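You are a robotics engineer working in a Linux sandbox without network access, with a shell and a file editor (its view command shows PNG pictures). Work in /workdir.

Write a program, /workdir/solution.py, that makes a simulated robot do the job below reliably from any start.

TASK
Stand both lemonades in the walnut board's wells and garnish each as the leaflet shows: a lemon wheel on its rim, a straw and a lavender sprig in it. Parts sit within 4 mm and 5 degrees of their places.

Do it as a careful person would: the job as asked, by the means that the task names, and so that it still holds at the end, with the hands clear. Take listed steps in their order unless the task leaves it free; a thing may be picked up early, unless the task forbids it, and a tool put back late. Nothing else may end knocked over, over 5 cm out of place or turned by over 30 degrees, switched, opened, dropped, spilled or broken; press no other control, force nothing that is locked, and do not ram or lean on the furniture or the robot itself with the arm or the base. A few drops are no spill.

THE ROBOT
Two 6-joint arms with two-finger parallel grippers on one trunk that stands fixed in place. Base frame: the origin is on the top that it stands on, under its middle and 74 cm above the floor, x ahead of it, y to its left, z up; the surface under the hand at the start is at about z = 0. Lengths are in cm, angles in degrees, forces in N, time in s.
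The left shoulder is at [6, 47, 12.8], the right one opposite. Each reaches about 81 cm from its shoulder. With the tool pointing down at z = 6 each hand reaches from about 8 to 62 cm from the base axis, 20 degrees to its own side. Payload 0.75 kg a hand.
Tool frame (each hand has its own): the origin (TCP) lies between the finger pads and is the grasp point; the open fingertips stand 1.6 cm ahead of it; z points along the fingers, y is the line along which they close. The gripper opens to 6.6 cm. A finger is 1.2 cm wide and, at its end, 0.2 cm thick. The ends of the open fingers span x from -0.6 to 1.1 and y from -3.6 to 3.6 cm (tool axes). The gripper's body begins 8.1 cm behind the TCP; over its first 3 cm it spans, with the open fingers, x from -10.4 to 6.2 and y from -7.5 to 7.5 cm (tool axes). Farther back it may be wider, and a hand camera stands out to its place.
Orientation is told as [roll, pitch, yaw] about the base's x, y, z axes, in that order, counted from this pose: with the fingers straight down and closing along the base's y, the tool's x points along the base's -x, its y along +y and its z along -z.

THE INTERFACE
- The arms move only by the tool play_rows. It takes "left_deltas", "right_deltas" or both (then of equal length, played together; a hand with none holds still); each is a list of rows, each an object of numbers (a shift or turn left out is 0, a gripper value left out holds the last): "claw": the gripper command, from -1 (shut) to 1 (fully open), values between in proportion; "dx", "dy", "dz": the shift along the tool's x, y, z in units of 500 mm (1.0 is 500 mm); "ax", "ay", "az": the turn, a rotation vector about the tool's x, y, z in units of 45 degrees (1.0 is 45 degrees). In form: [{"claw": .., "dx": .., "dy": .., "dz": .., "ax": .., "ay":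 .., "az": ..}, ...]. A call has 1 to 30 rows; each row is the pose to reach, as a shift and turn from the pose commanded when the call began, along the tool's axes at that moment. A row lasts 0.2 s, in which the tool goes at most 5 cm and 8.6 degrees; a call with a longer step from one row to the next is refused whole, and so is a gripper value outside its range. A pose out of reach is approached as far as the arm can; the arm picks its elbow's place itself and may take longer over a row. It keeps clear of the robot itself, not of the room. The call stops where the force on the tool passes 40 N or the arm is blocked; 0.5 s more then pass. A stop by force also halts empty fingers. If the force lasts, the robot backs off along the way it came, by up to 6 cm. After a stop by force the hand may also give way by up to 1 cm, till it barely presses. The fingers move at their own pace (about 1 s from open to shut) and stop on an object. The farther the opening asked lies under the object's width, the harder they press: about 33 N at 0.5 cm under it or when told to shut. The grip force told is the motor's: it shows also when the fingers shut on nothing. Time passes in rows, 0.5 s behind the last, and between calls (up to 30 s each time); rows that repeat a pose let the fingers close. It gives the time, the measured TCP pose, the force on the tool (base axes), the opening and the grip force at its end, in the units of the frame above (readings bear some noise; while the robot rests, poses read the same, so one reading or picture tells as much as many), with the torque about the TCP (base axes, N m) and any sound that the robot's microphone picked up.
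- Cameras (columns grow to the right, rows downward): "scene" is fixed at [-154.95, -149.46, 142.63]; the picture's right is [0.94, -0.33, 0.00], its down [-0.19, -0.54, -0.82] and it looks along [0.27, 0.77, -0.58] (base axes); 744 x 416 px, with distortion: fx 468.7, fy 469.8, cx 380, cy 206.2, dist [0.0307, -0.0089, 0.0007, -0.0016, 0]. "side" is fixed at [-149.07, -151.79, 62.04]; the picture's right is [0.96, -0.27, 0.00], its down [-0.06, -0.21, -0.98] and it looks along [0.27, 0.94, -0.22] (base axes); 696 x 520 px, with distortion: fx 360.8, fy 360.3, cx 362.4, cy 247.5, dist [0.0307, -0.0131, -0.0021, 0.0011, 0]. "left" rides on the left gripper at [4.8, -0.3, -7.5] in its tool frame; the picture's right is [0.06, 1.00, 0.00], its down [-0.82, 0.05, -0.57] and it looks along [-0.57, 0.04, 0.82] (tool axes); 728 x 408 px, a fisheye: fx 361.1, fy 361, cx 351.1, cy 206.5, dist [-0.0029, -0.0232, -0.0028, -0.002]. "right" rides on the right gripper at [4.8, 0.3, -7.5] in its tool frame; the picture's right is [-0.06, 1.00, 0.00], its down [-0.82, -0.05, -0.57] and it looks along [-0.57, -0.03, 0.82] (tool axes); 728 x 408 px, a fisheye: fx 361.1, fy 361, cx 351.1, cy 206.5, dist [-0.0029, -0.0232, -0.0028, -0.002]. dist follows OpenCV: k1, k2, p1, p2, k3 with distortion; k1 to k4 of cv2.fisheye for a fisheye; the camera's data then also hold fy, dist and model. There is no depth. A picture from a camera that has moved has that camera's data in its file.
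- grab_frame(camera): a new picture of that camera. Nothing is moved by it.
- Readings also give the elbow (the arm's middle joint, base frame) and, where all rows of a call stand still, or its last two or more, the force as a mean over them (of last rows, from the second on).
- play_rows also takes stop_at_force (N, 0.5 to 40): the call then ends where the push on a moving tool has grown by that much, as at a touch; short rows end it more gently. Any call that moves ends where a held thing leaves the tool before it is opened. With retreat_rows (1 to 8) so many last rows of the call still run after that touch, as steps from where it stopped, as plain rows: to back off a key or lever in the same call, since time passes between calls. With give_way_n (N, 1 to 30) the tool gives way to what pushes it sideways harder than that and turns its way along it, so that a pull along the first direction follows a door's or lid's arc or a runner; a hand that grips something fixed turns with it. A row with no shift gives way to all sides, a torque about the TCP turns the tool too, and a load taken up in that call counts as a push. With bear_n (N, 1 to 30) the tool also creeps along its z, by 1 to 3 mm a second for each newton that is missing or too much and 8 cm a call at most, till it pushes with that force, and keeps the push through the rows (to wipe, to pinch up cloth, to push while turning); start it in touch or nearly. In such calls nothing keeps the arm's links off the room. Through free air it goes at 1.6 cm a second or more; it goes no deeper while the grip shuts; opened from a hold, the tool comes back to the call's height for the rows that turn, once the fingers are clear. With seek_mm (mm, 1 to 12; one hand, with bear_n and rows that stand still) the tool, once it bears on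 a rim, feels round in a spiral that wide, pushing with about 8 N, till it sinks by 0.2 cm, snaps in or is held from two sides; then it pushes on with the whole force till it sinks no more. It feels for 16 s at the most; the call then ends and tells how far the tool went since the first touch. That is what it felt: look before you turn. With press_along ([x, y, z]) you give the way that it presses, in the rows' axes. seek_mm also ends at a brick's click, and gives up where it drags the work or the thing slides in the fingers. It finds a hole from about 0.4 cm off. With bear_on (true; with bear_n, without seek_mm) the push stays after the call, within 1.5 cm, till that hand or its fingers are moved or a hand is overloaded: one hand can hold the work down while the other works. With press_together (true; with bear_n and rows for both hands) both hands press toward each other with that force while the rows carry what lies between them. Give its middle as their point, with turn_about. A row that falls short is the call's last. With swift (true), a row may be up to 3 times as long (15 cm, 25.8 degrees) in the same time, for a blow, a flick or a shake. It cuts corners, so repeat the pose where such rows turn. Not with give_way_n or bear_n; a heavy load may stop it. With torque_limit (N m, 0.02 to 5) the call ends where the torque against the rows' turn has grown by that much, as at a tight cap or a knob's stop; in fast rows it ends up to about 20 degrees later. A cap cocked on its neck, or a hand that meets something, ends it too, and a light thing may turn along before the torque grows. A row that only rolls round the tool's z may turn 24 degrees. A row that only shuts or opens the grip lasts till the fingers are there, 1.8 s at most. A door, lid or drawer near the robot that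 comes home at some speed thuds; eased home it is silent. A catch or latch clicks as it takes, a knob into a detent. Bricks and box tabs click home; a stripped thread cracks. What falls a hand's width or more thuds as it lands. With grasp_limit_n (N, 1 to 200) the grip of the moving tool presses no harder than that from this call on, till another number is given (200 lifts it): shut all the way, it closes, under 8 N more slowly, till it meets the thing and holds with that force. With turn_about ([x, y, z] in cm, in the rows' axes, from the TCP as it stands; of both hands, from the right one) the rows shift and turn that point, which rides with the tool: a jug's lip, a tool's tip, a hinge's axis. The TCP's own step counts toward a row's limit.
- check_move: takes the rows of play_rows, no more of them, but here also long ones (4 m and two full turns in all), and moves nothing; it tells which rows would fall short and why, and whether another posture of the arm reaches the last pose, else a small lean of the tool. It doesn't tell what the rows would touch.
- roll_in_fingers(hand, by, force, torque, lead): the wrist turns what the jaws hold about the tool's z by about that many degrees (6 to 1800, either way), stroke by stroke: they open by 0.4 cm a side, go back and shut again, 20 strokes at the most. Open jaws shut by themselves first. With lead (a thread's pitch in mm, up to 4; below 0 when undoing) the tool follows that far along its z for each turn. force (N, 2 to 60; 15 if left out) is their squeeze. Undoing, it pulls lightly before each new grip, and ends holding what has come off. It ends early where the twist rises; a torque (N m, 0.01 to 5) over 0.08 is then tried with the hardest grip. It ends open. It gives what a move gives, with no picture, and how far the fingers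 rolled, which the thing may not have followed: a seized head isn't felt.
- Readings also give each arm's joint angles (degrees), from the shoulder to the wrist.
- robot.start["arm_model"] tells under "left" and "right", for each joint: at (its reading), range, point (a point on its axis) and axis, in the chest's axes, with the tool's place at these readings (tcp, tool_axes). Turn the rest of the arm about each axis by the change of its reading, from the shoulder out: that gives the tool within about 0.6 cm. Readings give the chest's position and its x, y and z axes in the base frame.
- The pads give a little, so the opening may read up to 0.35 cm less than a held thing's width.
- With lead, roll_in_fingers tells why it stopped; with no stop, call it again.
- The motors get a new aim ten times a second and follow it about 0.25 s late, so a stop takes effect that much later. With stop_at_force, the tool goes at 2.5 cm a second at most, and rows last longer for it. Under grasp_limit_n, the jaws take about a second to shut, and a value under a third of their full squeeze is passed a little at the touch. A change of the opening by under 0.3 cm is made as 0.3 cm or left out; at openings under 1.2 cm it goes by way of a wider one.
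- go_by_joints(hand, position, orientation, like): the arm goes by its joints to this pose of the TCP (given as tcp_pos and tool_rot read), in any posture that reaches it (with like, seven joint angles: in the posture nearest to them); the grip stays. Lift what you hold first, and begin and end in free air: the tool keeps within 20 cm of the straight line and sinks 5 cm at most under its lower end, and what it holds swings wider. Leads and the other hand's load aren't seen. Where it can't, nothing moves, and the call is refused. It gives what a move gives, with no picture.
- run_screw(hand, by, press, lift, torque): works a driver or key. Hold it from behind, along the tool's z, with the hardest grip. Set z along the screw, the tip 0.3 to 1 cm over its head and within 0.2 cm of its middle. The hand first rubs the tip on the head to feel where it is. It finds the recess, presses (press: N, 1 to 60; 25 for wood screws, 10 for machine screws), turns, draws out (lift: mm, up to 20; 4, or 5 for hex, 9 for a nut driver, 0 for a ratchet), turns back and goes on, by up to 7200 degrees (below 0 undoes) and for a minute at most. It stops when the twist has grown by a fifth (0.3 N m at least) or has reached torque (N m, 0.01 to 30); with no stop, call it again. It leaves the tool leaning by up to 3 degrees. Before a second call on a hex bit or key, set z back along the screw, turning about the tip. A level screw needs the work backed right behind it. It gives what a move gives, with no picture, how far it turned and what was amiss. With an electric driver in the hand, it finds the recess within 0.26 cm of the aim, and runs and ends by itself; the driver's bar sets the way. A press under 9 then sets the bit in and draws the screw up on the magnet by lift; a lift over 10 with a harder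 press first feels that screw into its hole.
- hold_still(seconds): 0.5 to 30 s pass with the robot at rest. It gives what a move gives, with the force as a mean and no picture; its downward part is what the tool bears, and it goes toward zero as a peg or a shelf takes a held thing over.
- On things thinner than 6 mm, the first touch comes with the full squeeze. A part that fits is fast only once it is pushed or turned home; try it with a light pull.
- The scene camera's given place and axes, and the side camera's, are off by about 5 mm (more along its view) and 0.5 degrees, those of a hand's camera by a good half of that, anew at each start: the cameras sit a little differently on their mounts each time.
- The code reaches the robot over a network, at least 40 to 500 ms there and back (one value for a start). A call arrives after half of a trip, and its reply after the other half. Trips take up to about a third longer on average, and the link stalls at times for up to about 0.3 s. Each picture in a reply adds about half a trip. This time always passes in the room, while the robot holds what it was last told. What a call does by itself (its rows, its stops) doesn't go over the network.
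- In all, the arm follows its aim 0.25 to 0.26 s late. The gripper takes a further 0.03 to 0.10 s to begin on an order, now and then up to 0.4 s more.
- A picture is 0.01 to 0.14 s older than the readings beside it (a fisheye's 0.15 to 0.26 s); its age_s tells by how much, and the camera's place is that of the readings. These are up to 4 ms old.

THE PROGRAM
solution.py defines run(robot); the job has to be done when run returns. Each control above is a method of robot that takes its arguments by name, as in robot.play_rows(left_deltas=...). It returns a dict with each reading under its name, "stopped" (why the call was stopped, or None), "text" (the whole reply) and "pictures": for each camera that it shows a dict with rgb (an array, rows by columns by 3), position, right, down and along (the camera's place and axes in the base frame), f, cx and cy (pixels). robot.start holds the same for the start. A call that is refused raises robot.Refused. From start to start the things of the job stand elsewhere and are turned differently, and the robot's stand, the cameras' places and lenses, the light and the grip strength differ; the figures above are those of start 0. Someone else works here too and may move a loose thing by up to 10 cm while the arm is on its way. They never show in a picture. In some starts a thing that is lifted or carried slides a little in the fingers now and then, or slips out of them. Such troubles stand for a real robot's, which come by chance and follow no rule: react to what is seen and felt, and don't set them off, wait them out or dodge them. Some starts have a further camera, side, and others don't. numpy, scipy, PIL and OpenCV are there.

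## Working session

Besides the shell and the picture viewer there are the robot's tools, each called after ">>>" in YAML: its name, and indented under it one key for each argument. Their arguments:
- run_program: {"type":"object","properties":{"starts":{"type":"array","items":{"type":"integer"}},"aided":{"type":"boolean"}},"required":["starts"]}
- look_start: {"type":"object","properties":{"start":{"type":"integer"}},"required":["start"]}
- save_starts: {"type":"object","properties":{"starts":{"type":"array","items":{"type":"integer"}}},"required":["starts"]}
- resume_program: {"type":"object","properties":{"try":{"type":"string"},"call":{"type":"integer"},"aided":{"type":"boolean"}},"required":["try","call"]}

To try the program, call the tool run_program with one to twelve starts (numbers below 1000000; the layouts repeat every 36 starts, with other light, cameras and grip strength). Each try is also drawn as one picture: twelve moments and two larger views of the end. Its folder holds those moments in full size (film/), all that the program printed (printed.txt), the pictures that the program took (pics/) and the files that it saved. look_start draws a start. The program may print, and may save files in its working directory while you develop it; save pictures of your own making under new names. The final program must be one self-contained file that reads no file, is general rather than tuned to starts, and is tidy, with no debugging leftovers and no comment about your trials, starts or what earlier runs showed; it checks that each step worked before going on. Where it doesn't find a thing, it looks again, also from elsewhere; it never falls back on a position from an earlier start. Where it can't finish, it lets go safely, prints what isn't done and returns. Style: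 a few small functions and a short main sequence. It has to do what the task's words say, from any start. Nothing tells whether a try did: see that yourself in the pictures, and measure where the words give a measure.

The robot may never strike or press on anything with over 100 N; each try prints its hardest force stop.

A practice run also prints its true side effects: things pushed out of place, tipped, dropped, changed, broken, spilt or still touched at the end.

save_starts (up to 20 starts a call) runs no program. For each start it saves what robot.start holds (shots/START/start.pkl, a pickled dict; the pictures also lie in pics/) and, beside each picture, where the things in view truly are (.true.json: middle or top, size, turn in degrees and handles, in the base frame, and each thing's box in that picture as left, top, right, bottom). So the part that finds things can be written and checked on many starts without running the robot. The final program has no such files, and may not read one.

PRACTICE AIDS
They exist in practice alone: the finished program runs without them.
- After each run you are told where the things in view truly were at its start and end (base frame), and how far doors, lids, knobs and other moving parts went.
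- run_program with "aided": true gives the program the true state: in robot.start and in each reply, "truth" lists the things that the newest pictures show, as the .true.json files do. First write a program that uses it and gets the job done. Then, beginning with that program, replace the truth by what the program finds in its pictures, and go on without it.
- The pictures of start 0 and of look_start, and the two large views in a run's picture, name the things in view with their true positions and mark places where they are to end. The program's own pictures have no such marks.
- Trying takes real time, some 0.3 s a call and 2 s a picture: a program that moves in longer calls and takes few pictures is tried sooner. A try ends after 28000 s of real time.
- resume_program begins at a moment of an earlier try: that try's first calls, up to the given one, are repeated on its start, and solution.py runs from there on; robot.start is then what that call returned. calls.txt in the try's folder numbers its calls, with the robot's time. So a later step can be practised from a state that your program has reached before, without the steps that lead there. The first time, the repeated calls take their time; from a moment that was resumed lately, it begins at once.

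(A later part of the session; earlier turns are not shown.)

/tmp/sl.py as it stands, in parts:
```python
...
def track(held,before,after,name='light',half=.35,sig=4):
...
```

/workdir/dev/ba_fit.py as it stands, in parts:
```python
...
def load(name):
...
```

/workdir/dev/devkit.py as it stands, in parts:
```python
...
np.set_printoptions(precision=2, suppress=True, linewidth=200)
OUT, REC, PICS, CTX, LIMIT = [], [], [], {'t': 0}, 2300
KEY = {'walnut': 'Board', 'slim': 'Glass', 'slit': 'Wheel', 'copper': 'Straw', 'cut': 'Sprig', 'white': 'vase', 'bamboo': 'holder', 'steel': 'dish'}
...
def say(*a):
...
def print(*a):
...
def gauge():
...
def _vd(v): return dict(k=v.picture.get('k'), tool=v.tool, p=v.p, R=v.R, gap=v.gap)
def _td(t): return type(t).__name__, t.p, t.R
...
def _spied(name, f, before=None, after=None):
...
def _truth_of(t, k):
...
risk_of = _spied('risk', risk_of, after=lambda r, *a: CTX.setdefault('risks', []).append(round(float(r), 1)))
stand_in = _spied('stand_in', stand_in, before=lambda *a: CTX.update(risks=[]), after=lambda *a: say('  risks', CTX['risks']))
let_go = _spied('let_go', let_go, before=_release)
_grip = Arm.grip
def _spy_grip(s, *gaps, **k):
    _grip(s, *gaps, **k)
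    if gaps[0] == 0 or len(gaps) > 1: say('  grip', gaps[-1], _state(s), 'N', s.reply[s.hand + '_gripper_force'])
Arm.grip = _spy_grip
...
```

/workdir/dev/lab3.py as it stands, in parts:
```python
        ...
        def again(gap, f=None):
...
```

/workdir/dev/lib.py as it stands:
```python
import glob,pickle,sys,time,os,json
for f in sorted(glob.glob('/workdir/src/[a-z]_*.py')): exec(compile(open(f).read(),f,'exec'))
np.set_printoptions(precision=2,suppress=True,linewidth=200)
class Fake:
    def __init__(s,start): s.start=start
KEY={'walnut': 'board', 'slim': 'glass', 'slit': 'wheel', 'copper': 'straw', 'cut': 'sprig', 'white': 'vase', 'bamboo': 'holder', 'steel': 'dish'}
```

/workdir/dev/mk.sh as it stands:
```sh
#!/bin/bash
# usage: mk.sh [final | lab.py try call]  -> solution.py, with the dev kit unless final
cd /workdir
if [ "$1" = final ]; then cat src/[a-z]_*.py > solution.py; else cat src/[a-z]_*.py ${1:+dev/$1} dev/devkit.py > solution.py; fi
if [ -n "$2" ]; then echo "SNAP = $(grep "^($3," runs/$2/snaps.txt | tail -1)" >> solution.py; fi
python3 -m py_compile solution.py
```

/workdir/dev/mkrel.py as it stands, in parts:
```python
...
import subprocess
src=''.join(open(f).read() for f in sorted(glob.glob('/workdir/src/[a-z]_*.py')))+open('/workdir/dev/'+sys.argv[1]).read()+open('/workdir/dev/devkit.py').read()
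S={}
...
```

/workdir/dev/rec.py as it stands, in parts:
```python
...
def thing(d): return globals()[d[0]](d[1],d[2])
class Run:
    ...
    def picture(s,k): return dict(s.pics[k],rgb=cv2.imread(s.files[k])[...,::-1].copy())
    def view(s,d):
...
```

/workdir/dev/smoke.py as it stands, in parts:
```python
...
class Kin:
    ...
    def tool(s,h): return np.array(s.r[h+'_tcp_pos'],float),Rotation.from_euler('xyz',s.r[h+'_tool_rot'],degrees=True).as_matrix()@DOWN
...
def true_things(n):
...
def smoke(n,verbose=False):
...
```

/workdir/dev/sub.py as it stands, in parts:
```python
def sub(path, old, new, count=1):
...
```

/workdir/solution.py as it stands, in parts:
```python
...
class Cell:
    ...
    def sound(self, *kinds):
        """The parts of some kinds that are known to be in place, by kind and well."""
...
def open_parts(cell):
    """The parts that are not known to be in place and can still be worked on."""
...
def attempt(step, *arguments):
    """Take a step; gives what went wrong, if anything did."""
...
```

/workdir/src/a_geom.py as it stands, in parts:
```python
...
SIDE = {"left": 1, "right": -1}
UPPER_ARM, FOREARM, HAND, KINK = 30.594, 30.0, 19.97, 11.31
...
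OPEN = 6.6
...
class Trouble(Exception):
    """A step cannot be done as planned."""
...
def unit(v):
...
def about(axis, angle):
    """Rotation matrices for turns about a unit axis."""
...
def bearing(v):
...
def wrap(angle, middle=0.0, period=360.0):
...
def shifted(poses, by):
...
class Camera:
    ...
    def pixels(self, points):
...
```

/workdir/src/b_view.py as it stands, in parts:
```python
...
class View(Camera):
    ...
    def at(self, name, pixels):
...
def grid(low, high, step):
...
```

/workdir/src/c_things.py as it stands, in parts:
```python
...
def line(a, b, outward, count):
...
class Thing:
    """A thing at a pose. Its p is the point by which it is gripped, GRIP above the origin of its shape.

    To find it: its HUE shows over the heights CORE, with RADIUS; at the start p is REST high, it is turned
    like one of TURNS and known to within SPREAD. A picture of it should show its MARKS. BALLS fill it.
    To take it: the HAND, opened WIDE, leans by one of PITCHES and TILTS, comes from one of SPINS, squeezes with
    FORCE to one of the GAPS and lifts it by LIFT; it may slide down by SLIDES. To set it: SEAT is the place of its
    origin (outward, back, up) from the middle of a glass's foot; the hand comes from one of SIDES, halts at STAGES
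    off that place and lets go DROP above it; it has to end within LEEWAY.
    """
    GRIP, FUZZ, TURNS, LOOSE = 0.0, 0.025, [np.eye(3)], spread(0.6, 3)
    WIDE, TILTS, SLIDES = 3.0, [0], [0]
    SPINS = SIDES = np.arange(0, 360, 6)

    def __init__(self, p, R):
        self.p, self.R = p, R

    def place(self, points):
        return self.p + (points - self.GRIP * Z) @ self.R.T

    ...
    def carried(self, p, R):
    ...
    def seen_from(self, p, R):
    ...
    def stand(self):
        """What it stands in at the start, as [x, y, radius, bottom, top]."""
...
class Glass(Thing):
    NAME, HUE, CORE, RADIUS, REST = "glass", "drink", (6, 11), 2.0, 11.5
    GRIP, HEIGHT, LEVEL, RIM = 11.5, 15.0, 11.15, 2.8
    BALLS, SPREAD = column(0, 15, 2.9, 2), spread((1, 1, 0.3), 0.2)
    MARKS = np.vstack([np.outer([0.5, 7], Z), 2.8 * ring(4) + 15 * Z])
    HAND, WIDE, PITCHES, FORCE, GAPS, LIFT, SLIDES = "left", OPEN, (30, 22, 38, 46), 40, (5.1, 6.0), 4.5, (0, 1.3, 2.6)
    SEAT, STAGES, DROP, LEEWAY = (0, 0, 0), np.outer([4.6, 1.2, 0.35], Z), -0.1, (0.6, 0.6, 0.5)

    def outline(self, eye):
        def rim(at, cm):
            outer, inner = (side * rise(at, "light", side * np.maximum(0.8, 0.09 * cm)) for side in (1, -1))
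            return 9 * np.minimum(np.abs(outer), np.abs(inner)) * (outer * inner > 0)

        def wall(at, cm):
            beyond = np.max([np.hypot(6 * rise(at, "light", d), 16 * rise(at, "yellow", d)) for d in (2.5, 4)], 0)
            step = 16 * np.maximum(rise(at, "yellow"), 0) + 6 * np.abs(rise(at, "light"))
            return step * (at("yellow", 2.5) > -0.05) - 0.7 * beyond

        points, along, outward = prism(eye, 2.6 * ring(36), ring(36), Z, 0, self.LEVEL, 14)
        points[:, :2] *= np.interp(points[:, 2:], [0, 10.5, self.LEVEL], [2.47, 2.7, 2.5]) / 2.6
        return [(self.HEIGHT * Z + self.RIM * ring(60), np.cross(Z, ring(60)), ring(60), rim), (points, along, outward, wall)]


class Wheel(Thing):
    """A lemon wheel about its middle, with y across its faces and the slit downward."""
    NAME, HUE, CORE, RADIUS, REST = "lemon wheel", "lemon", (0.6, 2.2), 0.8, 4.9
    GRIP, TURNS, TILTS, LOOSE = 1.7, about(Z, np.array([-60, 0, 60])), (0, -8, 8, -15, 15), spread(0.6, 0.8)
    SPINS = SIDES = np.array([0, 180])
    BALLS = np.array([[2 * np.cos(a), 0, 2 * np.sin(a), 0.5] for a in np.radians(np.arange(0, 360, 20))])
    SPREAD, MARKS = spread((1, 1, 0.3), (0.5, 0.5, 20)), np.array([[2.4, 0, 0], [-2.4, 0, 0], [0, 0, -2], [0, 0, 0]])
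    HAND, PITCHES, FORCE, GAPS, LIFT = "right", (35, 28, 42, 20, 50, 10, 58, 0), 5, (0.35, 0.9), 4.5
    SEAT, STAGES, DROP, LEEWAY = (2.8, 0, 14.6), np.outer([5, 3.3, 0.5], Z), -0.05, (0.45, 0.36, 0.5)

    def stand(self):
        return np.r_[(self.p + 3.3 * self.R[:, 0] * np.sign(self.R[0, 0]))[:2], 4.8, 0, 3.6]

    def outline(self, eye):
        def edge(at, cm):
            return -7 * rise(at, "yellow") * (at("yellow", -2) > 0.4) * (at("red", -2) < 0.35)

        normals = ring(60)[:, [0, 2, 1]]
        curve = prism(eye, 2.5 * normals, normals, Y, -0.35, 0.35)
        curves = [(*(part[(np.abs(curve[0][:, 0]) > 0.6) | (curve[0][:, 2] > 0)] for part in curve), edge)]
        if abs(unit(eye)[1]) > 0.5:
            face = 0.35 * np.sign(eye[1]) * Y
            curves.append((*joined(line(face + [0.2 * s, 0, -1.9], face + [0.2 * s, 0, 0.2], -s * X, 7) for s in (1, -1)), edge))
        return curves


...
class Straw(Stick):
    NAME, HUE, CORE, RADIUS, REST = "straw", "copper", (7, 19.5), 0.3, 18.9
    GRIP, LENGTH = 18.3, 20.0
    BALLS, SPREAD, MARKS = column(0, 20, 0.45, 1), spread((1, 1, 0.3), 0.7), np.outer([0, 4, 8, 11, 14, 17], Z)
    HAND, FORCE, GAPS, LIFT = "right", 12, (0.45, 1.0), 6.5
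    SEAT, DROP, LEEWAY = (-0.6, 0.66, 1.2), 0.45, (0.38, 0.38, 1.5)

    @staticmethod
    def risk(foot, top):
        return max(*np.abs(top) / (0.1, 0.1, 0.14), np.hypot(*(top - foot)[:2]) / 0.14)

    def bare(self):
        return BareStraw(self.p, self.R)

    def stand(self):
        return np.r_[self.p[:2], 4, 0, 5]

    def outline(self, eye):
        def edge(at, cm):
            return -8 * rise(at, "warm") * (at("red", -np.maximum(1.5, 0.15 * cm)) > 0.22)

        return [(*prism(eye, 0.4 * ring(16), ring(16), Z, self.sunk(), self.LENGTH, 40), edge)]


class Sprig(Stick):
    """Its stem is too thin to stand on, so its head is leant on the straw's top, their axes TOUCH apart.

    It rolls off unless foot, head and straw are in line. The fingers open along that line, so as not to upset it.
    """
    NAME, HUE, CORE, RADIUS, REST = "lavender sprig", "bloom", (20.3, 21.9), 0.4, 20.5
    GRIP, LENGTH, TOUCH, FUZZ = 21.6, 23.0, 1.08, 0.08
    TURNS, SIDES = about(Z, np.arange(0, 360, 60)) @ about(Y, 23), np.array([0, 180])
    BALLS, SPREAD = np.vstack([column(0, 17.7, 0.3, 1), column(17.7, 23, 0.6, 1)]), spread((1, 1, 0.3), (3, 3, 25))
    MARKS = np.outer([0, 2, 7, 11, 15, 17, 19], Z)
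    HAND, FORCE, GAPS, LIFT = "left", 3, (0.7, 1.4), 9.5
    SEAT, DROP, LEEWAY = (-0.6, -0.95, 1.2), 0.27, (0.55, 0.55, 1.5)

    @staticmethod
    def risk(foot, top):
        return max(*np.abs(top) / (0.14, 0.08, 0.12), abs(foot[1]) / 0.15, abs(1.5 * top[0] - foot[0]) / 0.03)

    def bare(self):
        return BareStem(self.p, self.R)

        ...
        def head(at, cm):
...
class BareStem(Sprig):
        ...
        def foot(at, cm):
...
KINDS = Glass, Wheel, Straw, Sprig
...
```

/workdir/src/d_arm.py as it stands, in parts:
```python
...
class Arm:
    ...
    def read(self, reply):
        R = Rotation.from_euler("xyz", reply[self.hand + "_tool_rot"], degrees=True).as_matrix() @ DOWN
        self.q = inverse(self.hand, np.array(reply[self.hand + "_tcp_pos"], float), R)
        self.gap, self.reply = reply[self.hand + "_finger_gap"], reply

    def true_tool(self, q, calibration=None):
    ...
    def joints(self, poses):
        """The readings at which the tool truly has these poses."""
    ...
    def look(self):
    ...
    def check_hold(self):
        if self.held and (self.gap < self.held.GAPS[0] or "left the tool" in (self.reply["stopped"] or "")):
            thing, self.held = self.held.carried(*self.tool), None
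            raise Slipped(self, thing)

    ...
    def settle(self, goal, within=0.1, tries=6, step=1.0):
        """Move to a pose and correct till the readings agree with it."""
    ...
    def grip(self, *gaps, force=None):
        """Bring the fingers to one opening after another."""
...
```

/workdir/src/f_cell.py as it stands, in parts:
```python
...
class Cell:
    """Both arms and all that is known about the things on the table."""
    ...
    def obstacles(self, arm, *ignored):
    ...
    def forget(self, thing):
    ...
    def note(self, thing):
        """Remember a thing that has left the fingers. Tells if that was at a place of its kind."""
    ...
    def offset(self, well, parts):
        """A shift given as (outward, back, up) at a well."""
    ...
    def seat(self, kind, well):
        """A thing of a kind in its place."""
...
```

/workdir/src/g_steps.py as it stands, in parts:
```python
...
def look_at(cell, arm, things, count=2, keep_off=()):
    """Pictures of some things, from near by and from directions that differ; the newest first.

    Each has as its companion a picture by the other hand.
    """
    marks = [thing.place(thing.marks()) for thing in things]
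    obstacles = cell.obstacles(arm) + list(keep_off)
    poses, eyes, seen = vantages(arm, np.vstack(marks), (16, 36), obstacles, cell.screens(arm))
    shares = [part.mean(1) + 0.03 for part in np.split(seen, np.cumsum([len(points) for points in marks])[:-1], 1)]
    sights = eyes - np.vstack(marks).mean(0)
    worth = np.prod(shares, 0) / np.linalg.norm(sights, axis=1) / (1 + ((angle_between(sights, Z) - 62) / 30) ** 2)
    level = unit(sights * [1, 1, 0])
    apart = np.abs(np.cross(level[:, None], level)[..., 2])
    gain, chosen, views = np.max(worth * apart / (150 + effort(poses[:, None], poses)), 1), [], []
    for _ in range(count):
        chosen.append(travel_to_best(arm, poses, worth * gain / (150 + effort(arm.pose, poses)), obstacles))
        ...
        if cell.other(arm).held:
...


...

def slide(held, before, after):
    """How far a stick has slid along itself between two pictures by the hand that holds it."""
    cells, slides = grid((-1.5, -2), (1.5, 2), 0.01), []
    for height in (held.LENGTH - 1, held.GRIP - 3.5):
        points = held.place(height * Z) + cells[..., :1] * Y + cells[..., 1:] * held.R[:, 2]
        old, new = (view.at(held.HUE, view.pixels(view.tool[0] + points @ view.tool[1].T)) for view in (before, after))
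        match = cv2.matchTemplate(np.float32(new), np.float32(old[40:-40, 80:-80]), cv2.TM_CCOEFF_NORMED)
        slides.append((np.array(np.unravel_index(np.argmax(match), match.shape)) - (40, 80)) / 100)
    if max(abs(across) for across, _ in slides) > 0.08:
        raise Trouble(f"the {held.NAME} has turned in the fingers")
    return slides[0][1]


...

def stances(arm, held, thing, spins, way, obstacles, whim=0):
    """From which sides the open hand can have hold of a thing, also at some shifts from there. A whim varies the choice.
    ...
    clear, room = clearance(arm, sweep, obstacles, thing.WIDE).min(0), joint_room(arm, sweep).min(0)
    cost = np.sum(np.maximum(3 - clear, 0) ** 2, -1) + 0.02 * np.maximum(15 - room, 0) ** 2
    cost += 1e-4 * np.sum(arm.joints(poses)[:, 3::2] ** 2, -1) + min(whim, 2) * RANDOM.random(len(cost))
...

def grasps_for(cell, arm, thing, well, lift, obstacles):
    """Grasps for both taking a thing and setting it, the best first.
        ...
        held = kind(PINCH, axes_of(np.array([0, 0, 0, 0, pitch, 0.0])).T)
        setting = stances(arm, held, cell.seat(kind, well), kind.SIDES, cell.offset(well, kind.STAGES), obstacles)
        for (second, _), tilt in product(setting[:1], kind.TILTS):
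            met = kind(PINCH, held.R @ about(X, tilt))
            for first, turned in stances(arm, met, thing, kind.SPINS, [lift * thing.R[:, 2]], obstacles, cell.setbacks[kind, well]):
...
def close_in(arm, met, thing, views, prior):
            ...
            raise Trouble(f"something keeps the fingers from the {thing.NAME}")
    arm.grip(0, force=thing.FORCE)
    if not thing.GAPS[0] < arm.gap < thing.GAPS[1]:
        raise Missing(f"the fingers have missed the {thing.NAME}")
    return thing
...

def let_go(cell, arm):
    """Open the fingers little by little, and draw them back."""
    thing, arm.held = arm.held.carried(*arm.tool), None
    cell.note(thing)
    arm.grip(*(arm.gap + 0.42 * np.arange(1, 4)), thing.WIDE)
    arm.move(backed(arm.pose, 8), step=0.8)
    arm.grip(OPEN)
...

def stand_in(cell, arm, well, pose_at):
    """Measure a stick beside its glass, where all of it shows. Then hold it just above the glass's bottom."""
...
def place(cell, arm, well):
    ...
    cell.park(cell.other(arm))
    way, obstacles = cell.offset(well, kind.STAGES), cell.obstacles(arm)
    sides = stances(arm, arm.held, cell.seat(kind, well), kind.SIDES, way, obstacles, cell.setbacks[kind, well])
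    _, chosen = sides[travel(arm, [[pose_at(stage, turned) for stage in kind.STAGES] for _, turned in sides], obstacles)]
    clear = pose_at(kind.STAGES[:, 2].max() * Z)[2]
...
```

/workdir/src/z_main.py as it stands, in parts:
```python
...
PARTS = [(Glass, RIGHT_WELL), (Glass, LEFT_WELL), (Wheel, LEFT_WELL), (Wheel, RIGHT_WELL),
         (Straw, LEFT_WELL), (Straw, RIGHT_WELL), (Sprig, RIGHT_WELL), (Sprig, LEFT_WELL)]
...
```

```bash
cd /workdir; cp -r src old/src_0300; cat dev/sub.py; cat > /tmp/e.py <<'E'
exec(open('/workdir/dev/sub.py').read())
sub('src/c_things.py','''    To take it: the HAND, opened WIDE, leans by one of PITCHES and TILTS, comes from one of SPINS, squeezes with
    FORCE to one of the GAPS and lifts it by LIFT; it may slide down by SLIDES. To set it: SEAT is the place of its
    origin (outward, back, up) from the middle of a glass's foot; the hand comes from one of SIDES, halts at STAGES
    off that place and lets go DROP above it; it has to end within LEEWAY.
''','''    To take it: the HAND, opened WIDE, leans by one of PITCHES and TILTS, comes from one of SPINS, shuts toward
    GAP with FORCE and lifts it by LIFT; it may slide down by SLIDES. To set it: SEAT is the place of its origin
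    (outward, back, up) from the middle of a glass's foot; the hand comes from one of SIDES, at their COSTS, halts
    at STAGES off that place and lets go DROP above it; it has to end within LEEWAY.
''')
sub('src/c_things.py','WIDE, TILTS, SLIDES = 3.0, [0], [0]','WIDE, TILTS, SLIDES, COSTS = 3.0, [0], [0], 0')
sub('src/c_things.py','HAND, WIDE, PITCHES, FORCE, GAPS, LIFT, SLIDES = "left", OPEN, (30, 22, 38, 46), 40, (5.1, 6.0), 4.5, (0, 1.3, 2.6)','HAND, WIDE, PITCHES, FORCE, GAP, LIFT, SLIDES = "left", OPEN, (30, 22, 38, 46), 40, 4.95, 4.5, (0, 1.3, 2.6)')
sub('src/c_things.py','HAND, PITCHES, FORCE, GAPS, LIFT = "right", (35, 28, 42, 20, 50, 10, 58, 0), 5, (0.35, 0.9), 4.5','HAND, PITCHES, FORCE, GAP, LIFT = "right", (35, 28, 42, 20, 50, 10, 58, 0), 5, 0.35, 4.5')
sub('src/c_things.py','HAND, FORCE, GAPS, LIFT = "right", 12, (0.45, 1.0), 6.5','HAND, FORCE, GAP, LIFT = "right", 12, 0.35, 6.5')
sub('src/c_things.py','HAND, FORCE, GAPS, LIFT = "left", 3, (0.7, 1.4), 9.5','HAND, FORCE, GAP, LIFT = "left", 4, 0.83, 9.5')
sub('src/c_things.py','''    It rolls off unless foot, head and straw are in line. The fingers open along that line, so as not to upset it.
''','''    It slides off unless foot, head and straw are in line. The fingers point along that line, to catch it if it does.
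''')
sub('src/c_things.py','''    TURNS, SIDES = about(Z, np.arange(0, 360, 60)) @ about(Y, 23), np.array([0, 180])
''','''    TURNS, SIDES = about(Z, np.arange(0, 360, 60)) @ about(Y, 23), np.arange(216, 325, 6)
    COSTS = ((SIDES - 270) / 15) ** 2
''')
sub('src/c_things.py','(-0.6, -0.95, 1.2), 0.27, (0.55','(-0.6, -0.95, 1.2), 0.2, (0.55')
sub('src/c_things.py','max(*np.abs(top) / (0.14, 0.08, 0.12), abs(foot[1]) / 0.15, abs(1.5 * top[0] - foot[0]) / 0.03)','max(*np.abs(top) / (0.1, 0.08, 0.12), abs(foot[1]) / 0.12, abs(1.5 * top[0] - foot[0]) / 0.08)')
sub('src/d_arm.py','''        self.gap, self.reply = reply[self.hand + "_finger_gap"], reply
''','''        self.gap, self.squeeze, self.reply = reply[self.hand + "_finger_gap"], reply[self.hand + "_gripper_force"], reply
''')
sub('src/d_arm.py','(self.gap < self.held.GAPS[0] or "left','(self.squeeze < 0.8 or "left')
sub('src/g_steps.py','''    arm.grip(0, force=thing.FORCE)
    if not thing.GAPS[0] < arm.gap < thing.GAPS[1]:
''','''    arm.grip(thing.GAP, thing.GAP, force=thing.FORCE)
    if arm.squeeze < 1.2 or arm.gap > thing.GAP + 0.8:
''')
sub('src/g_steps.py','''def slide(held, before, after):
    """How far a stick has slid along itself between two pictures by the hand that holds it."""
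    cells, slides = grid((-1.5, -2), (1.5, 2), 0.01), []
    for height in (held.LENGTH - 1, held.GRIP - 3.5):
        points = held.place(height * Z) + cells[..., :1] * Y + cells[..., 1:] * held.R[:, 2]
        old, new = (view.at(held.HUE, view.pixels(view.tool[0] + points @ view.tool[1].T)) for view in (before, after))
        match = cv2.matchTemplate(np.float32(new), np.float32(old[40:-40, 80:-80]), cv2.TM_CCOEFF_NORMED)
        slides.append((np.array(np.unravel_index(np.argmax(match), match.shape)) - (40, 80)) / 100)
    if max(abs(across) for across, _ in slides) > 0.08:
        raise Trouble(f"the {held.NAME} has turned in the fingers")
    return slides[0][1]
''','''def drift(held, height, before, after):
    """How far a stick has moved at some height, across the fingers and along itself, between two pictures by that hand."""
    cells = grid((-1.5, -2), (1.5, 2), 0.01)
    points = held.place(height * Z) + cells[..., :1] * Y + cells[..., 1:] * held.R[:, 2]
    old, new = (view.at(held.HUE, view.pixels(view.tool[0] + points @ view.tool[1].T)) for view in (before, after))
    match = cv2.matchTemplate(np.float32(new), np.float32(old[40:-40, 80:-80]), cv2.TM_CCOEFF_NORMED)
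    return (np.array(np.unravel_index(np.argmax(match), match.shape)) - (40, 80)) / 100


def slide(held, before, after):
    """How far a held stick has slid along itself."""
    top, low = (drift(held, height, before, after) for height in (held.LENGTH - 1, held.GRIP - 3.5))
    if max(abs(top[0]), abs(low[0])) > 0.08:
        raise Trouble(f"the {held.NAME} has turned in the fingers")
    return top[1]
''')
sub('src/g_steps.py','def stances(arm, held, thing, spins, way, obstacles, whim=0):','def stances(arm, held, thing, spins, way, obstacles, whim, costs=0):')
sub('src/g_steps.py','cost = np.sum(np.maximum(3 - clear, 0) ** 2, -1) + 0.02','cost = costs + np.sum(np.maximum(3 - clear, 0) ** 2, -1) + 0.02')
sub('src/g_steps.py','''def grasps_for(''','''def settings(cell, arm, held, well, obstacles, whim=0):
    """The stances for setting a held thing at a well."""
    return stances(arm, held, cell.seat(type(held), well), held.SIDES, cell.offset(well, held.STAGES), obstacles, whim, held.COSTS)


def grasps_for(''')
sub('src/g_steps.py','''        setting = stances(arm, held, cell.seat(kind, well), kind.SIDES, cell.offset(well, kind.STAGES), obstacles)
        for (second, _), tilt in product(setting[:1], kind.TILTS):
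''','''        for (second, _), tilt in product(settings(cell, arm, held, well, obstacles)[:1], kind.TILTS):
''')
sub('src/g_steps.py','''    way, obstacles = cell.offset(well, kind.STAGES), cell.obstacles(arm)
    sides = stances(arm, arm.held, cell.seat(kind, well), kind.SIDES, way, obstacles, cell.setbacks[kind, well])
''','''    obstacles = cell.obstacles(arm)
    sides = settings(cell, arm, arm.held, well, obstacles, cell.setbacks[kind, well])
''')
sub('src/g_steps.py','''def let_go(cell, arm):
    """Open the fingers little by little, and draw them back."""
    thing, arm.held = arm.held.carried(*arm.tool), None
    cell.note(thing)
    arm.grip(*(arm.gap + 0.42 * np.arange(1, 4)), thing.WIDE)
''','''def balance(arm, held):
    """Ease the fingers off a sprig's head. As long as it follows one of them, nudge it the other way."""
    aim, (_, across, ahead) = arm.pose, unit(arm.tool[1].T * [1, 1, 0])
    for _ in range(5):
        arm.grip(1.35)
        before = arm.look()
        arm.grip(1.75, 1.75)
        after = arm.look()
        moved = drift(held, held.GRIP - 2.2, before, after)[0] + (after.tool[0] - before.tool[0]) @ across
        if abs(moved) < 0.07:
            return
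        aim = shifted(aim, -0.16 * np.sign(moved) * across - 0.1 * ahead)
        arm.settle(aim, 0.06, tries=3)


def let_go(cell, arm):
    """Open the fingers little by little, and draw them back."""
    held, thing, arm.held = arm.held, arm.held.carried(*arm.tool), None
    if cell.note(thing) and isinstance(thing, Sprig):
        balance(arm, held)
    arm.grip(*(arm.gap + 0.42 * np.arange(1, 4)), thing.WIDE)
''')
sub('dev/devkit.py',"if gaps[0] == 0 or len(gaps) > 1: say('  grip', gaps[-1],","if k or len(gaps) > 2: say('  grip', 0 if k else gaps[-1],")
sub('dev/devkit.py',"let_go = _spied(","""def _drift(r, held, h, a, b):
    if abs(h - held.GRIP + 2.2) < .01:
        y = unit(a.tool[1][:, 1] * [1, 1, 0]); t = held.carried(*b.tool); REC.append(dict(tag='drift', views=[_vd(a), _vd(b)], held=_td(held)))
        say('  BALANCE', r, 'moved %.2f' % (r[0] + (b.tool[0] - a.tool[0]) @ y), 'gaps', a.gap, b.gap, 'pics', a.picture['k'], b.picture['k'], _truth_of(t, -2), '|', _truth_of(t, -1))
drift = _spied('drift', drift, after=_drift)
let_go = _spied(""")
E
python3 /tmp/e.py; grep -n "GAPS" src/*.py dev/smoke.py dev/devkit.py; cat dev/smoke.py
```

```text
def sub(path, old, new, count=1):
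    path='/workdir/'+path;s=open(path).read(); assert s.count(old)>=1, (path, old); open(path,'w').write(s.replace(old,new,count))
"""Kinematic dry run with perfect sight: tests the planning on the saved layouts."""
exec(open('/workdir/dev/lib.py').read())
import traceback
class Kin:
    class Refused(Exception): pass
    def __init__(s,start):
        s.start=start;s.r={k:v for k,v in start.items()};s.r['text']='';s.r['stopped']=None;s.t=0;s.calls=0;s.pics=0
    def tool(s,h): return np.array(s.r[h+'_tcp_pos'],float),Rotation.from_euler('xyz',s.r[h+'_tool_rot'],degrees=True).as_matrix()@DOWN
    def check_move(s,**k): return {'text':''}
    def hold_still(s,seconds): s.t+=seconds;s.calls+=1;return dict(s.r)
    def grab_frame(s,camera):
        s.pics+=1;s.calls+=1;a=s.cell.arms[camera];p,R=s.tool(camera);A=R@a.given_mount[1]
        return dict(s.r,pictures={camera:dict(s.start['pictures'][camera],position=p+R@a.given_mount[0],right=A[:,0],down=A[:,1],along=A[:,2])})
    def play_rows(s,left_deltas=None,right_deltas=None,grasp_limit_n=None,**kw):
        h='left' if left_deltas else 'right';rows=left_deltas or right_deltas;p,R=s.tool(h);s.calls+=1;s.t+=.2*len(rows)+.5
        assert 1<=len(rows)<=30,len(rows)
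        D=np.array([[r.get(k,0) for k in('dx','dy','dz','ax','ay','az')] for r in [{}]+rows]);Rs=turn(45*D[:,3:])
        st=np.linalg.norm(np.diff(50*D[:,:3],axis=0),axis=1).max();tu=np.linalg.norm(turned_by(np.swapaxes(Rs[:-1],1,2)@Rs[1:]),axis=1).max()
        assert st<=5 and tu<=8.6,(st,tu)
        if 'claw' in rows[-1]:
            g=(rows[-1]['claw']+1)*3.3;s.r[h+'_finger_gap']=g if g>.1 else {40:5.5,5:.6,12:.68,3:1.}.get(grasp_limit_n,.6)
            return dict(s.r)
        p,R=p+R@D[-1,:3]*50,R@Rs[-1]
        q=inverse(h,p,R);e,w=forward(h,q)[2:]
        q[1]+=.02*np.linalg.norm((w-shoulder(h))[:2])*0;q0=s.cell.arms[h].q
        def droop(q):
            e,w=forward(h,q)[2:];return np.array([0,.02*np.linalg.norm((w-shoulder(h))[:2]),.017*np.linalg.norm((w-e)[:2]),0,0,0])
        # rows count from the last command
        a=s.cell.arms[h];c=a.q+FRICTION*a.slack-droop(a.q);p,R=forward(h,c)[:2]
        q=inverse(h,p+R@D[-1,:3]*50,R@Rs[-1]);q=q+droop(q+droop(q));p,R=forward(h,q)[:2]
        s.r[h+'_tcp_pos']=p;s.r[h+'_tool_rot']=Rotation.from_matrix(R@DOWN).as_euler('xyz',degrees=True)
        return dict(s.r)
Cell0=Cell
def true_things(n):
    T={}
    for c in('scene','side','left','right'):
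        f=f'/workdir/shots/{n}/pics/000_{c}.true.json'
        if os.path.exists(f):
            for t in json.load(open(f))['things']: T[t['name'],tuple(t['centre'])]=t
    out=[];board=None
    for t in T.values():
        k=KEY.get(t['name'].split()[0]);c=np.array(t['centre']);R=about(Z,t['yaw'])@about(Y,t['tilt'])
        if k=='board': board=Board(c*[1,1,0],about(Z,wrap(t['yaw'],90,180)))
        for kind,name,m in((Glass,'glass',7.5),(Wheel,'wheel',0),(Straw,'straw',10),(Sprig,'sprig',11.5)):
            if k==name: out.append(kind(c+(kind.GRIP-m)*R[:,2],R))
    return board,out
def smoke(n,verbose=False):
    G=globals();G['Cell']=Cell0;rob=Kin(pickle.load(open(f'/workdir/shots/{n}/start.pkl','rb')));cell=rob.cell=Cell(rob);board,things=true_things(n);notes=[]
    def ready(cell):
        cell.board=board;cell.stock=list(things);cell.stands=[t.stand()[None] for t in things]
        for arm in cell.arms.values(): cell.park(arm)
    def share(views,t): return [round(float(v.shows(v.pixels(t.place(t.MARKS))).mean()),1) for v in views]
    def sight(views,thing,prior): return thing
    def compare(cell,well,views,guesses):
        t=guesses[0];d=[unit((v.p-t.p)*[1,1,0]) for v in views[:2]];a=angle_between(*d)
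        s=f'{t.NAME[:6]} w{well} z{t.p[2]:.1f} apart {a:.0f} dist {[int(np.linalg.norm(v.p-t.p)) for v in views[:2]]} elev {[int(90-angle_between(v.p-t.p,Z)) for v in views[:2]]} {share(views[:2],t)}'
        if verbose: print('   ',s)
        elif a<35 or a>150: notes.append(s)
        return t
    G.update(get_ready=ready,sight=sight,compare=compare,survey=lambda *a:None,plumb=lambda cell,views,stick:stick,slide=lambda *a:0,search=lambda *a:notes.append('SEARCH'),print=lambda *a,**k:__builtins__.print(*a,**k))
    t0=time.process_time()
    G['Cell']=lambda robot:cell
    try: run(rob)
    except Exception: notes.append(traceback.format_exc()[-500:])
    print(n,f'placed {len(cell.placed)} ok {sum(cell.verdicts.values())} setbacks {sum(cell.setbacks.values())} t {rob.t:.0f} calls {rob.calls} pics {rob.pics} cpu {time.process_time()-t0:.0f}',*notes,sep=' | ',flush=True)
if __name__=='__main__':
    for n in sys.argv[1:]: smoke(int(n),len(sys.argv)==2)
```

```bash
cd /workdir; cat > /tmp/e.py <<'E'
exec(open('/workdir/dev/sub.py').read())
sub('dev/smoke.py',"s.r[h+'_finger_gap']=g if g>.1 else {40:5.5,5:.6,12:.68,3:1.}.get(grasp_limit_n,.6)","s.r[h+'_finger_gap']=g+.2*bool(grasp_limit_n);s.r[h+'_gripper_force']=grasp_limit_n or 0")
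sub('dev/smoke.py',"slide=lambda *a:0,","slide=lambda *a:0,drift=lambda *a:(0,0),")
E
python3 /tmp/e.py; cat > dev/t_side.py <<'E'
exec(open('/workdir/dev/smoke.py').read().split("if __name__")[0])
Sprig.PITCHES=(55,48,62,40,68)
for n in map(int,sys.argv[1:]):
    rob=Kin(pickle.load(open(f'/workdir/shots/{n}/start.pkl','rb')));cell=rob.cell=Cell(rob);cell.board,things=true_things(n);cell.stands=[t.stand()[None] for t in things]
    for h,a in cell.arms.items(): a.q=a.joints(np.array([19,38*SIDE[h],33,-50*SIDE[h],10,0.]))
    for k,w in PARTS[:6]: cell.placed[k,w]=cell.seat(k,w);cell.verdicts[k,w]=True
    cell.stock=[t for t in things if type(t) is Sprig];arm=cell.arms['left']
    s='%2d %3.0f %3.0f %4.0f'%(n,*cell.board.p[:2],bearing(cell.board.R[:,0]))
    for w in (1,0):
        G=[(g,t) for t in cell.stock for g in grasps_for(cell,arm,t,w,Sprig.LIFT,cell.obstacles(arm,t))[:1]]
        if not G: s+=' | none';break
        g,t=min(G,key=lambda x:x[0].cost);cell.forget(t);c,tt=settings(cell,arm,g.held,w,cell.obstacles(arm))[0]
        s+=' | w%d cost %4.1f (%4.1f) pitch %2.0f dev %3.0f'%(w,g.cost,c,np.degrees(np.arctan2(-g.held.R[0,2],-g.held.R[2,2])),wrap(bearing(tt.R[:,0])-bearing(cell.seat(Sprig,w).R[:,0])-270))
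        cell.placed[Sprig,w]=cell.seat(Sprig,w)
    print(s,flush=True)
E
(python3 dev/t_side.py $(seq 0 17) > /tmp/s1 &  python3 dev/t_side.py $(seq 18 35) > /tmp/s2; wait); cat /tmp/s1 /tmp/s2
```

```text
 0  20  -0   86 | w1 cost  6.2 ( 6.2) pitch 55 dev -24 | w0 cost  4.4 ( 4.2) pitch 55 dev  -6
 1  16  -7   90 | w1 cost 17.6 (17.6) pitch 55 dev -54 | w0 cost 10.4 (10.4) pitch 55 dev -36
 2  17  -1   94 | w1 cost 10.1 (10.1) pitch 55 dev -36 | w0 cost  6.5 ( 6.2) pitch 55 dev -18
 3  18   4   87 | w1 cost  5.2 ( 5.2) pitch 55 dev -18 | w0 cost  4.7 ( 4.3) pitch 55 dev  -6
 4  16   3   76 | w1 cost  4.6 ( 4.3) pitch 48 dev -12 | w0 cost  4.2 ( 4.2) pitch 55 dev  -6
 5  19  -2  106 | w1 cost 14.9 (14.8) pitch 55 dev -48 | w0 cost  8.3 ( 8.2) pitch 55 dev -30
 6  16   2   90 | w1 cost  7.1 ( 6.7) pitch 48 dev -24 | w0 cost  4.6 ( 4.6) pitch 55 dev -12
 7  16   2  103 | w1 cost 12.3 (12.0) pitch 48 dev -42 | w0 cost  6.9 ( 6.5) pitch 48 dev -24
 8  24   0  113 | w1 cost 12.8 (12.4) pitch 62 dev -36 | w0 cost  8.6 ( 8.2) pitch 55 dev -30
 9  17  -1   78 | w1 cost  7.5 ( 7.5) pitch 55 dev -24 | w0 cost  4.7 ( 4.2) pitch 55 dev  -6
10  16   1   66 | w1 cost  5.0 ( 4.6) pitch 48 dev -12 | w0 cost  4.1 ( 4.1) pitch 55 dev  -6
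11  20   0   86 | w1 cost  6.3 ( 6.2) pitch 55 dev -24 | w0 cost  4.4 ( 4.2) pitch 55 dev  -6
12  17   2   90 | w1 cost  8.1 ( 7.7) pitch 48 dev -30 | w0 cost  4.7 ( 4.5) pitch 55 dev -12
13  25   2   89 | w1 cost  5.0 ( 5.0) pitch 55 dev -18 | w0 cost  4.2 ( 4.2) pitch 55 dev  -6
14  17   4   83 | w1 cost  5.0 ( 4.7) pitch 48 dev -12 | w0 cost  4.6 ( 4.3) pitch 55 dev  -6
15  16  -4  102 | w1 cost 17.7 (17.7) pitch 55 dev -54 | w0 cost 12.4 (12.1) pitch 48 dev -42
16  18   0   82 | w1 cost  6.3 ( 6.3) pitch 55 dev -24 | w0 cost  4.2 ( 4.2) pitch 55 dev  -6
17  18   3   96 | w1 cost  8.0 ( 8.0) pitch 55 dev -30 | w0 cost  4.6 ( 4.6) pitch 55 dev -12
18  20  -1   89 | w1 cost  7.8 ( 7.8) pitch 55 dev -30 | w0 cost  4.5 ( 4.5) pitch 55 dev -12
19  15   1  102 | w1 cost 12.5 (12.2) pitch 48 dev -42 | w0 cost  7.2 ( 6.9) pitch 48 dev -24
20  14  -3   94 | w1 cost 17.0 (17.0) pitch 55 dev -42 | w0 cost  9.4 ( 9.1) pitch 48 dev -30
21  17  -1   88 | w1 cost  8.3 ( 8.3) pitch 55 dev -30 | w0 cost  4.7 ( 4.7) pitch 55 dev -12
22  18  -1   71 | w1 cost  4.7 ( 4.6) pitch 55 dev -12 | w0 cost  4.1 ( 4.1) pitch 55 dev  -6
23  20  -1   78 | w1 cost  4.9 ( 4.9) pitch 55 dev -18 | w0 cost  4.2 ( 4.1) pitch 55 dev  -6
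24  18  -1   94 | w1 cost  9.8 ( 9.8) pitch 55 dev -36 | w0 cost  5.6 ( 5.3) pitch 55 dev -18
25  23   1   87 | w1 cost  5.0 ( 5.0) pitch 55 dev -18 | w0 cost  4.2 ( 4.2) pitch 55 dev  -6
26  24  -1  120 | w1 cost 16.0 (15.7) pitch 62 dev -48 | w0 cost 11.0 (11.0) pitch 55 dev -36
27  15  -5   85 | w1 cost 12.8 (12.8) pitch 55 dev -42 | w0 cost  7.8 ( 7.8) pitch 55 dev -24
28  17   3   88 | w1 cost  6.5 ( 6.2) pitch 48 dev -24 | w0 cost  4.4 ( 4.3) pitch 55 dev  -6
29  17   2   98 | w1 cost 10.0 (10.0) pitch 55 dev -36 | w0 cost  5.5 ( 5.2) pitch 55 dev -12
30  22  -2  103 | w1 cost 13.1 (12.7) pitch 62 dev -36 | w0 cost  7.0 ( 7.0) pitch 55 dev -24
31  21 -10   79 | w1 cost 11.4 (10.5) pitch 68 dev -36 | w0 cost  6.4 ( 5.5) pitch 68 dev -18
32  17   0   72 | w1 cost  5.1 ( 4.8) pitch 48 dev -18 | w0 cost  4.1 ( 4.1) pitch 55 dev  -6
33  19   3   87 | w1 cost  5.9 ( 5.5) pitch 48 dev -18 | w0 cost  4.3 ( 4.3) pitch 55 dev  -6
34  22   1   88 | w1 cost  5.8 ( 5.8) pitch 55 dev -18 | w0 cost  4.7 ( 4.2) pitch 55 dev  -6
35  16   0   94 | w1 cost 11.7 (11.3) pitch 48 dev -36 | w0 cost  5.6 ( 5.2) pitch 48 dev -18
```

```bash
cd /workdir; cat > /tmp/e.py <<'E'
exec(open('/workdir/dev/sub.py').read())
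s=open('/workdir/src/g_steps.py').read()
a=s.index('def balance(');b=s.index('def let_go(')
s=s[:a]+s[b:]
open('/workdir/src/g_steps.py','w').write(s)
sub('src/g_steps.py','''    held, thing, arm.held = arm.held, arm.held.carried(*arm.tool), None
    if cell.note(thing) and isinstance(thing, Sprig):
        balance(arm, held)
''','''    thing, arm.held = arm.held.carried(*arm.tool), None
    cell.note(thing)
''')
sub('src/g_steps.py','''def stand_in(''','''def track(arm, before):
    """Allow for a slide of the held stick since a picture by that hand. Gives the picture to go by from now on."""
    after = arm.look()
    slid = slide(arm.held, before, after)
    if abs(slid) < 0.05:
        return before
    arm.held = arm.held.slid(slid)
    return after


def stays(arm, across):
    """Ease the fingers off a sprig. If its head follows one of them, its foot is off the other way: grip it again."""
    held, jaws, arm.held = arm.held, arm.tool[1][:, 1], None
    arm.grip(1.35)
    before = arm.look()
    arm.grip(1.75, 1.75)
    after = arm.look()
    moved = drift(held, held.GRIP - 2.2, before, after)[0] + (after.tool[0] - before.tool[0]) @ jaws
    if abs(moved) > 0.08:
        arm.grip(held.GAP, held.GAP, force=held.FORCE)
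        slid = moved / (across @ jaws)
        head, foot = slid * across - moved * jaws, -0.2 * np.sign(slid) * across
        held = held.carried(*arm.tool).moved(np.r_[head, np.degrees(np.cross(Z, head - foot) / held.GRIP)]).seen_from(*arm.tool)
    arm.held = held
    return abs(moved) <= 0.08


def stand_in(''')
sub('src/g_steps.py','''            after = arm.look()
            slid = slide(arm.held, before, after)
            if abs(slid) > 0.05:
                arm.held, before = arm.held.slid(slid), after
            if risk_of(cell, arm, well) < 1.4 + tries / 40:
                return
''','''            before = track(arm, before)
            if risk_of(cell, arm, well) < 1.4 + tries / 40:
                if kind is Straw or stays(arm, cell.seat(kind, well).R[:, 0]):
                    return
                before = track(arm, before)
''')
sub('src/c_things.py','21.6, 23.0, 1.08, 0.08','21.6, 23.0, 1.06, 0.08')
sub('dev/devkit.py',"REC.append(dict(tag='drift', views=[_vd(a), _vd(b)], held=_td(held)))","REC.append(dict(tag='drift', views=[_vd(a), _vd(b)], held=_td(held), call=CTX['n'], gauge=gauge(), placed={(k.__name__, w): _td(x) for (k, w), x in CTX['cell'].placed.items()}))")
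E
python3 /tmp/e.py; cat > dev/lab8.py <<'E'


def extra(cell):
    rnd = np.random.default_rng(int(CTX['t'] * 10)); cell.setbacks.clear()
    while CTX['t'] < LIMIT - 60:
        if not open_parts(cell):
            if len(cell.sound(*KINDS)) < 8 or CTX['t'] > LIMIT - 230: return
            cell.setbacks.clear(); well = int(rnd.integers(2)); cell.verdicts[Sprig, well] = False; say('EXTRA', well)
        kind, well = open_parts(cell)[0]
        trouble = attempt(advance, cell, kind, well)
        if trouble: cell.setbacks[kind, well] += 1; attempt(recover, cell, kind, trouble)
E
python3 dev/smoke.py 1 15 & python3 dev/smoke.py 26 31; wait; dev/mk.sh lab8.py; sed -i "s/'t': 0}, 2300/'t': 0}, 2100/" solution.py
```

```text
1 | placed 8 ok 8 setbacks 0 t 947 calls 643 pics 184 cpu 52 | straw w1 z20.9 apart 30 dist [25, 25] elev [18, 14] [1.0, 1.0] | lavend w1 z24.2 apart 29 dist [19, 20] elev [-1, -15] [1.0, 1.0]
26 | placed 8 ok 8 setbacks 0 t 934 calls 642 pics 184 cpu 57 | glass w0 z12.2 apart 29 dist [24, 29] elev [11, 7] [1.0, 1.0] | lemon  w0 z17.1 apart 35 dist [16, 17] elev [12, 11] [1.0, 1.0] | lavend w0 z24.2 apart 35 dist [32, 24] elev [4, 0] [1.0, 1.0] | straw w0 z20.3 apart 34 dist [19, 19] elev [3, -5] [0.8, 1.0]
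15 | placed 8 ok 8 setbacks 0 t 1005 calls 653 pics 184 cpu 57 | lavend w0 z24.2 apart 155 dist [18, 22] elev [-17, -8] [1.0, 1.0]
31 | placed 8 ok 8 setbacks 0 t 922 calls 637 pics 184 cpu 59 | lavend w0 z24.2 apart 17 dist [24, 26] elev [-6, 1] [1.0, 1.0] | lemon  w1 z17.1 apart 34 dist [27, 21] elev [14, 18] [1.0, 1.0]
```

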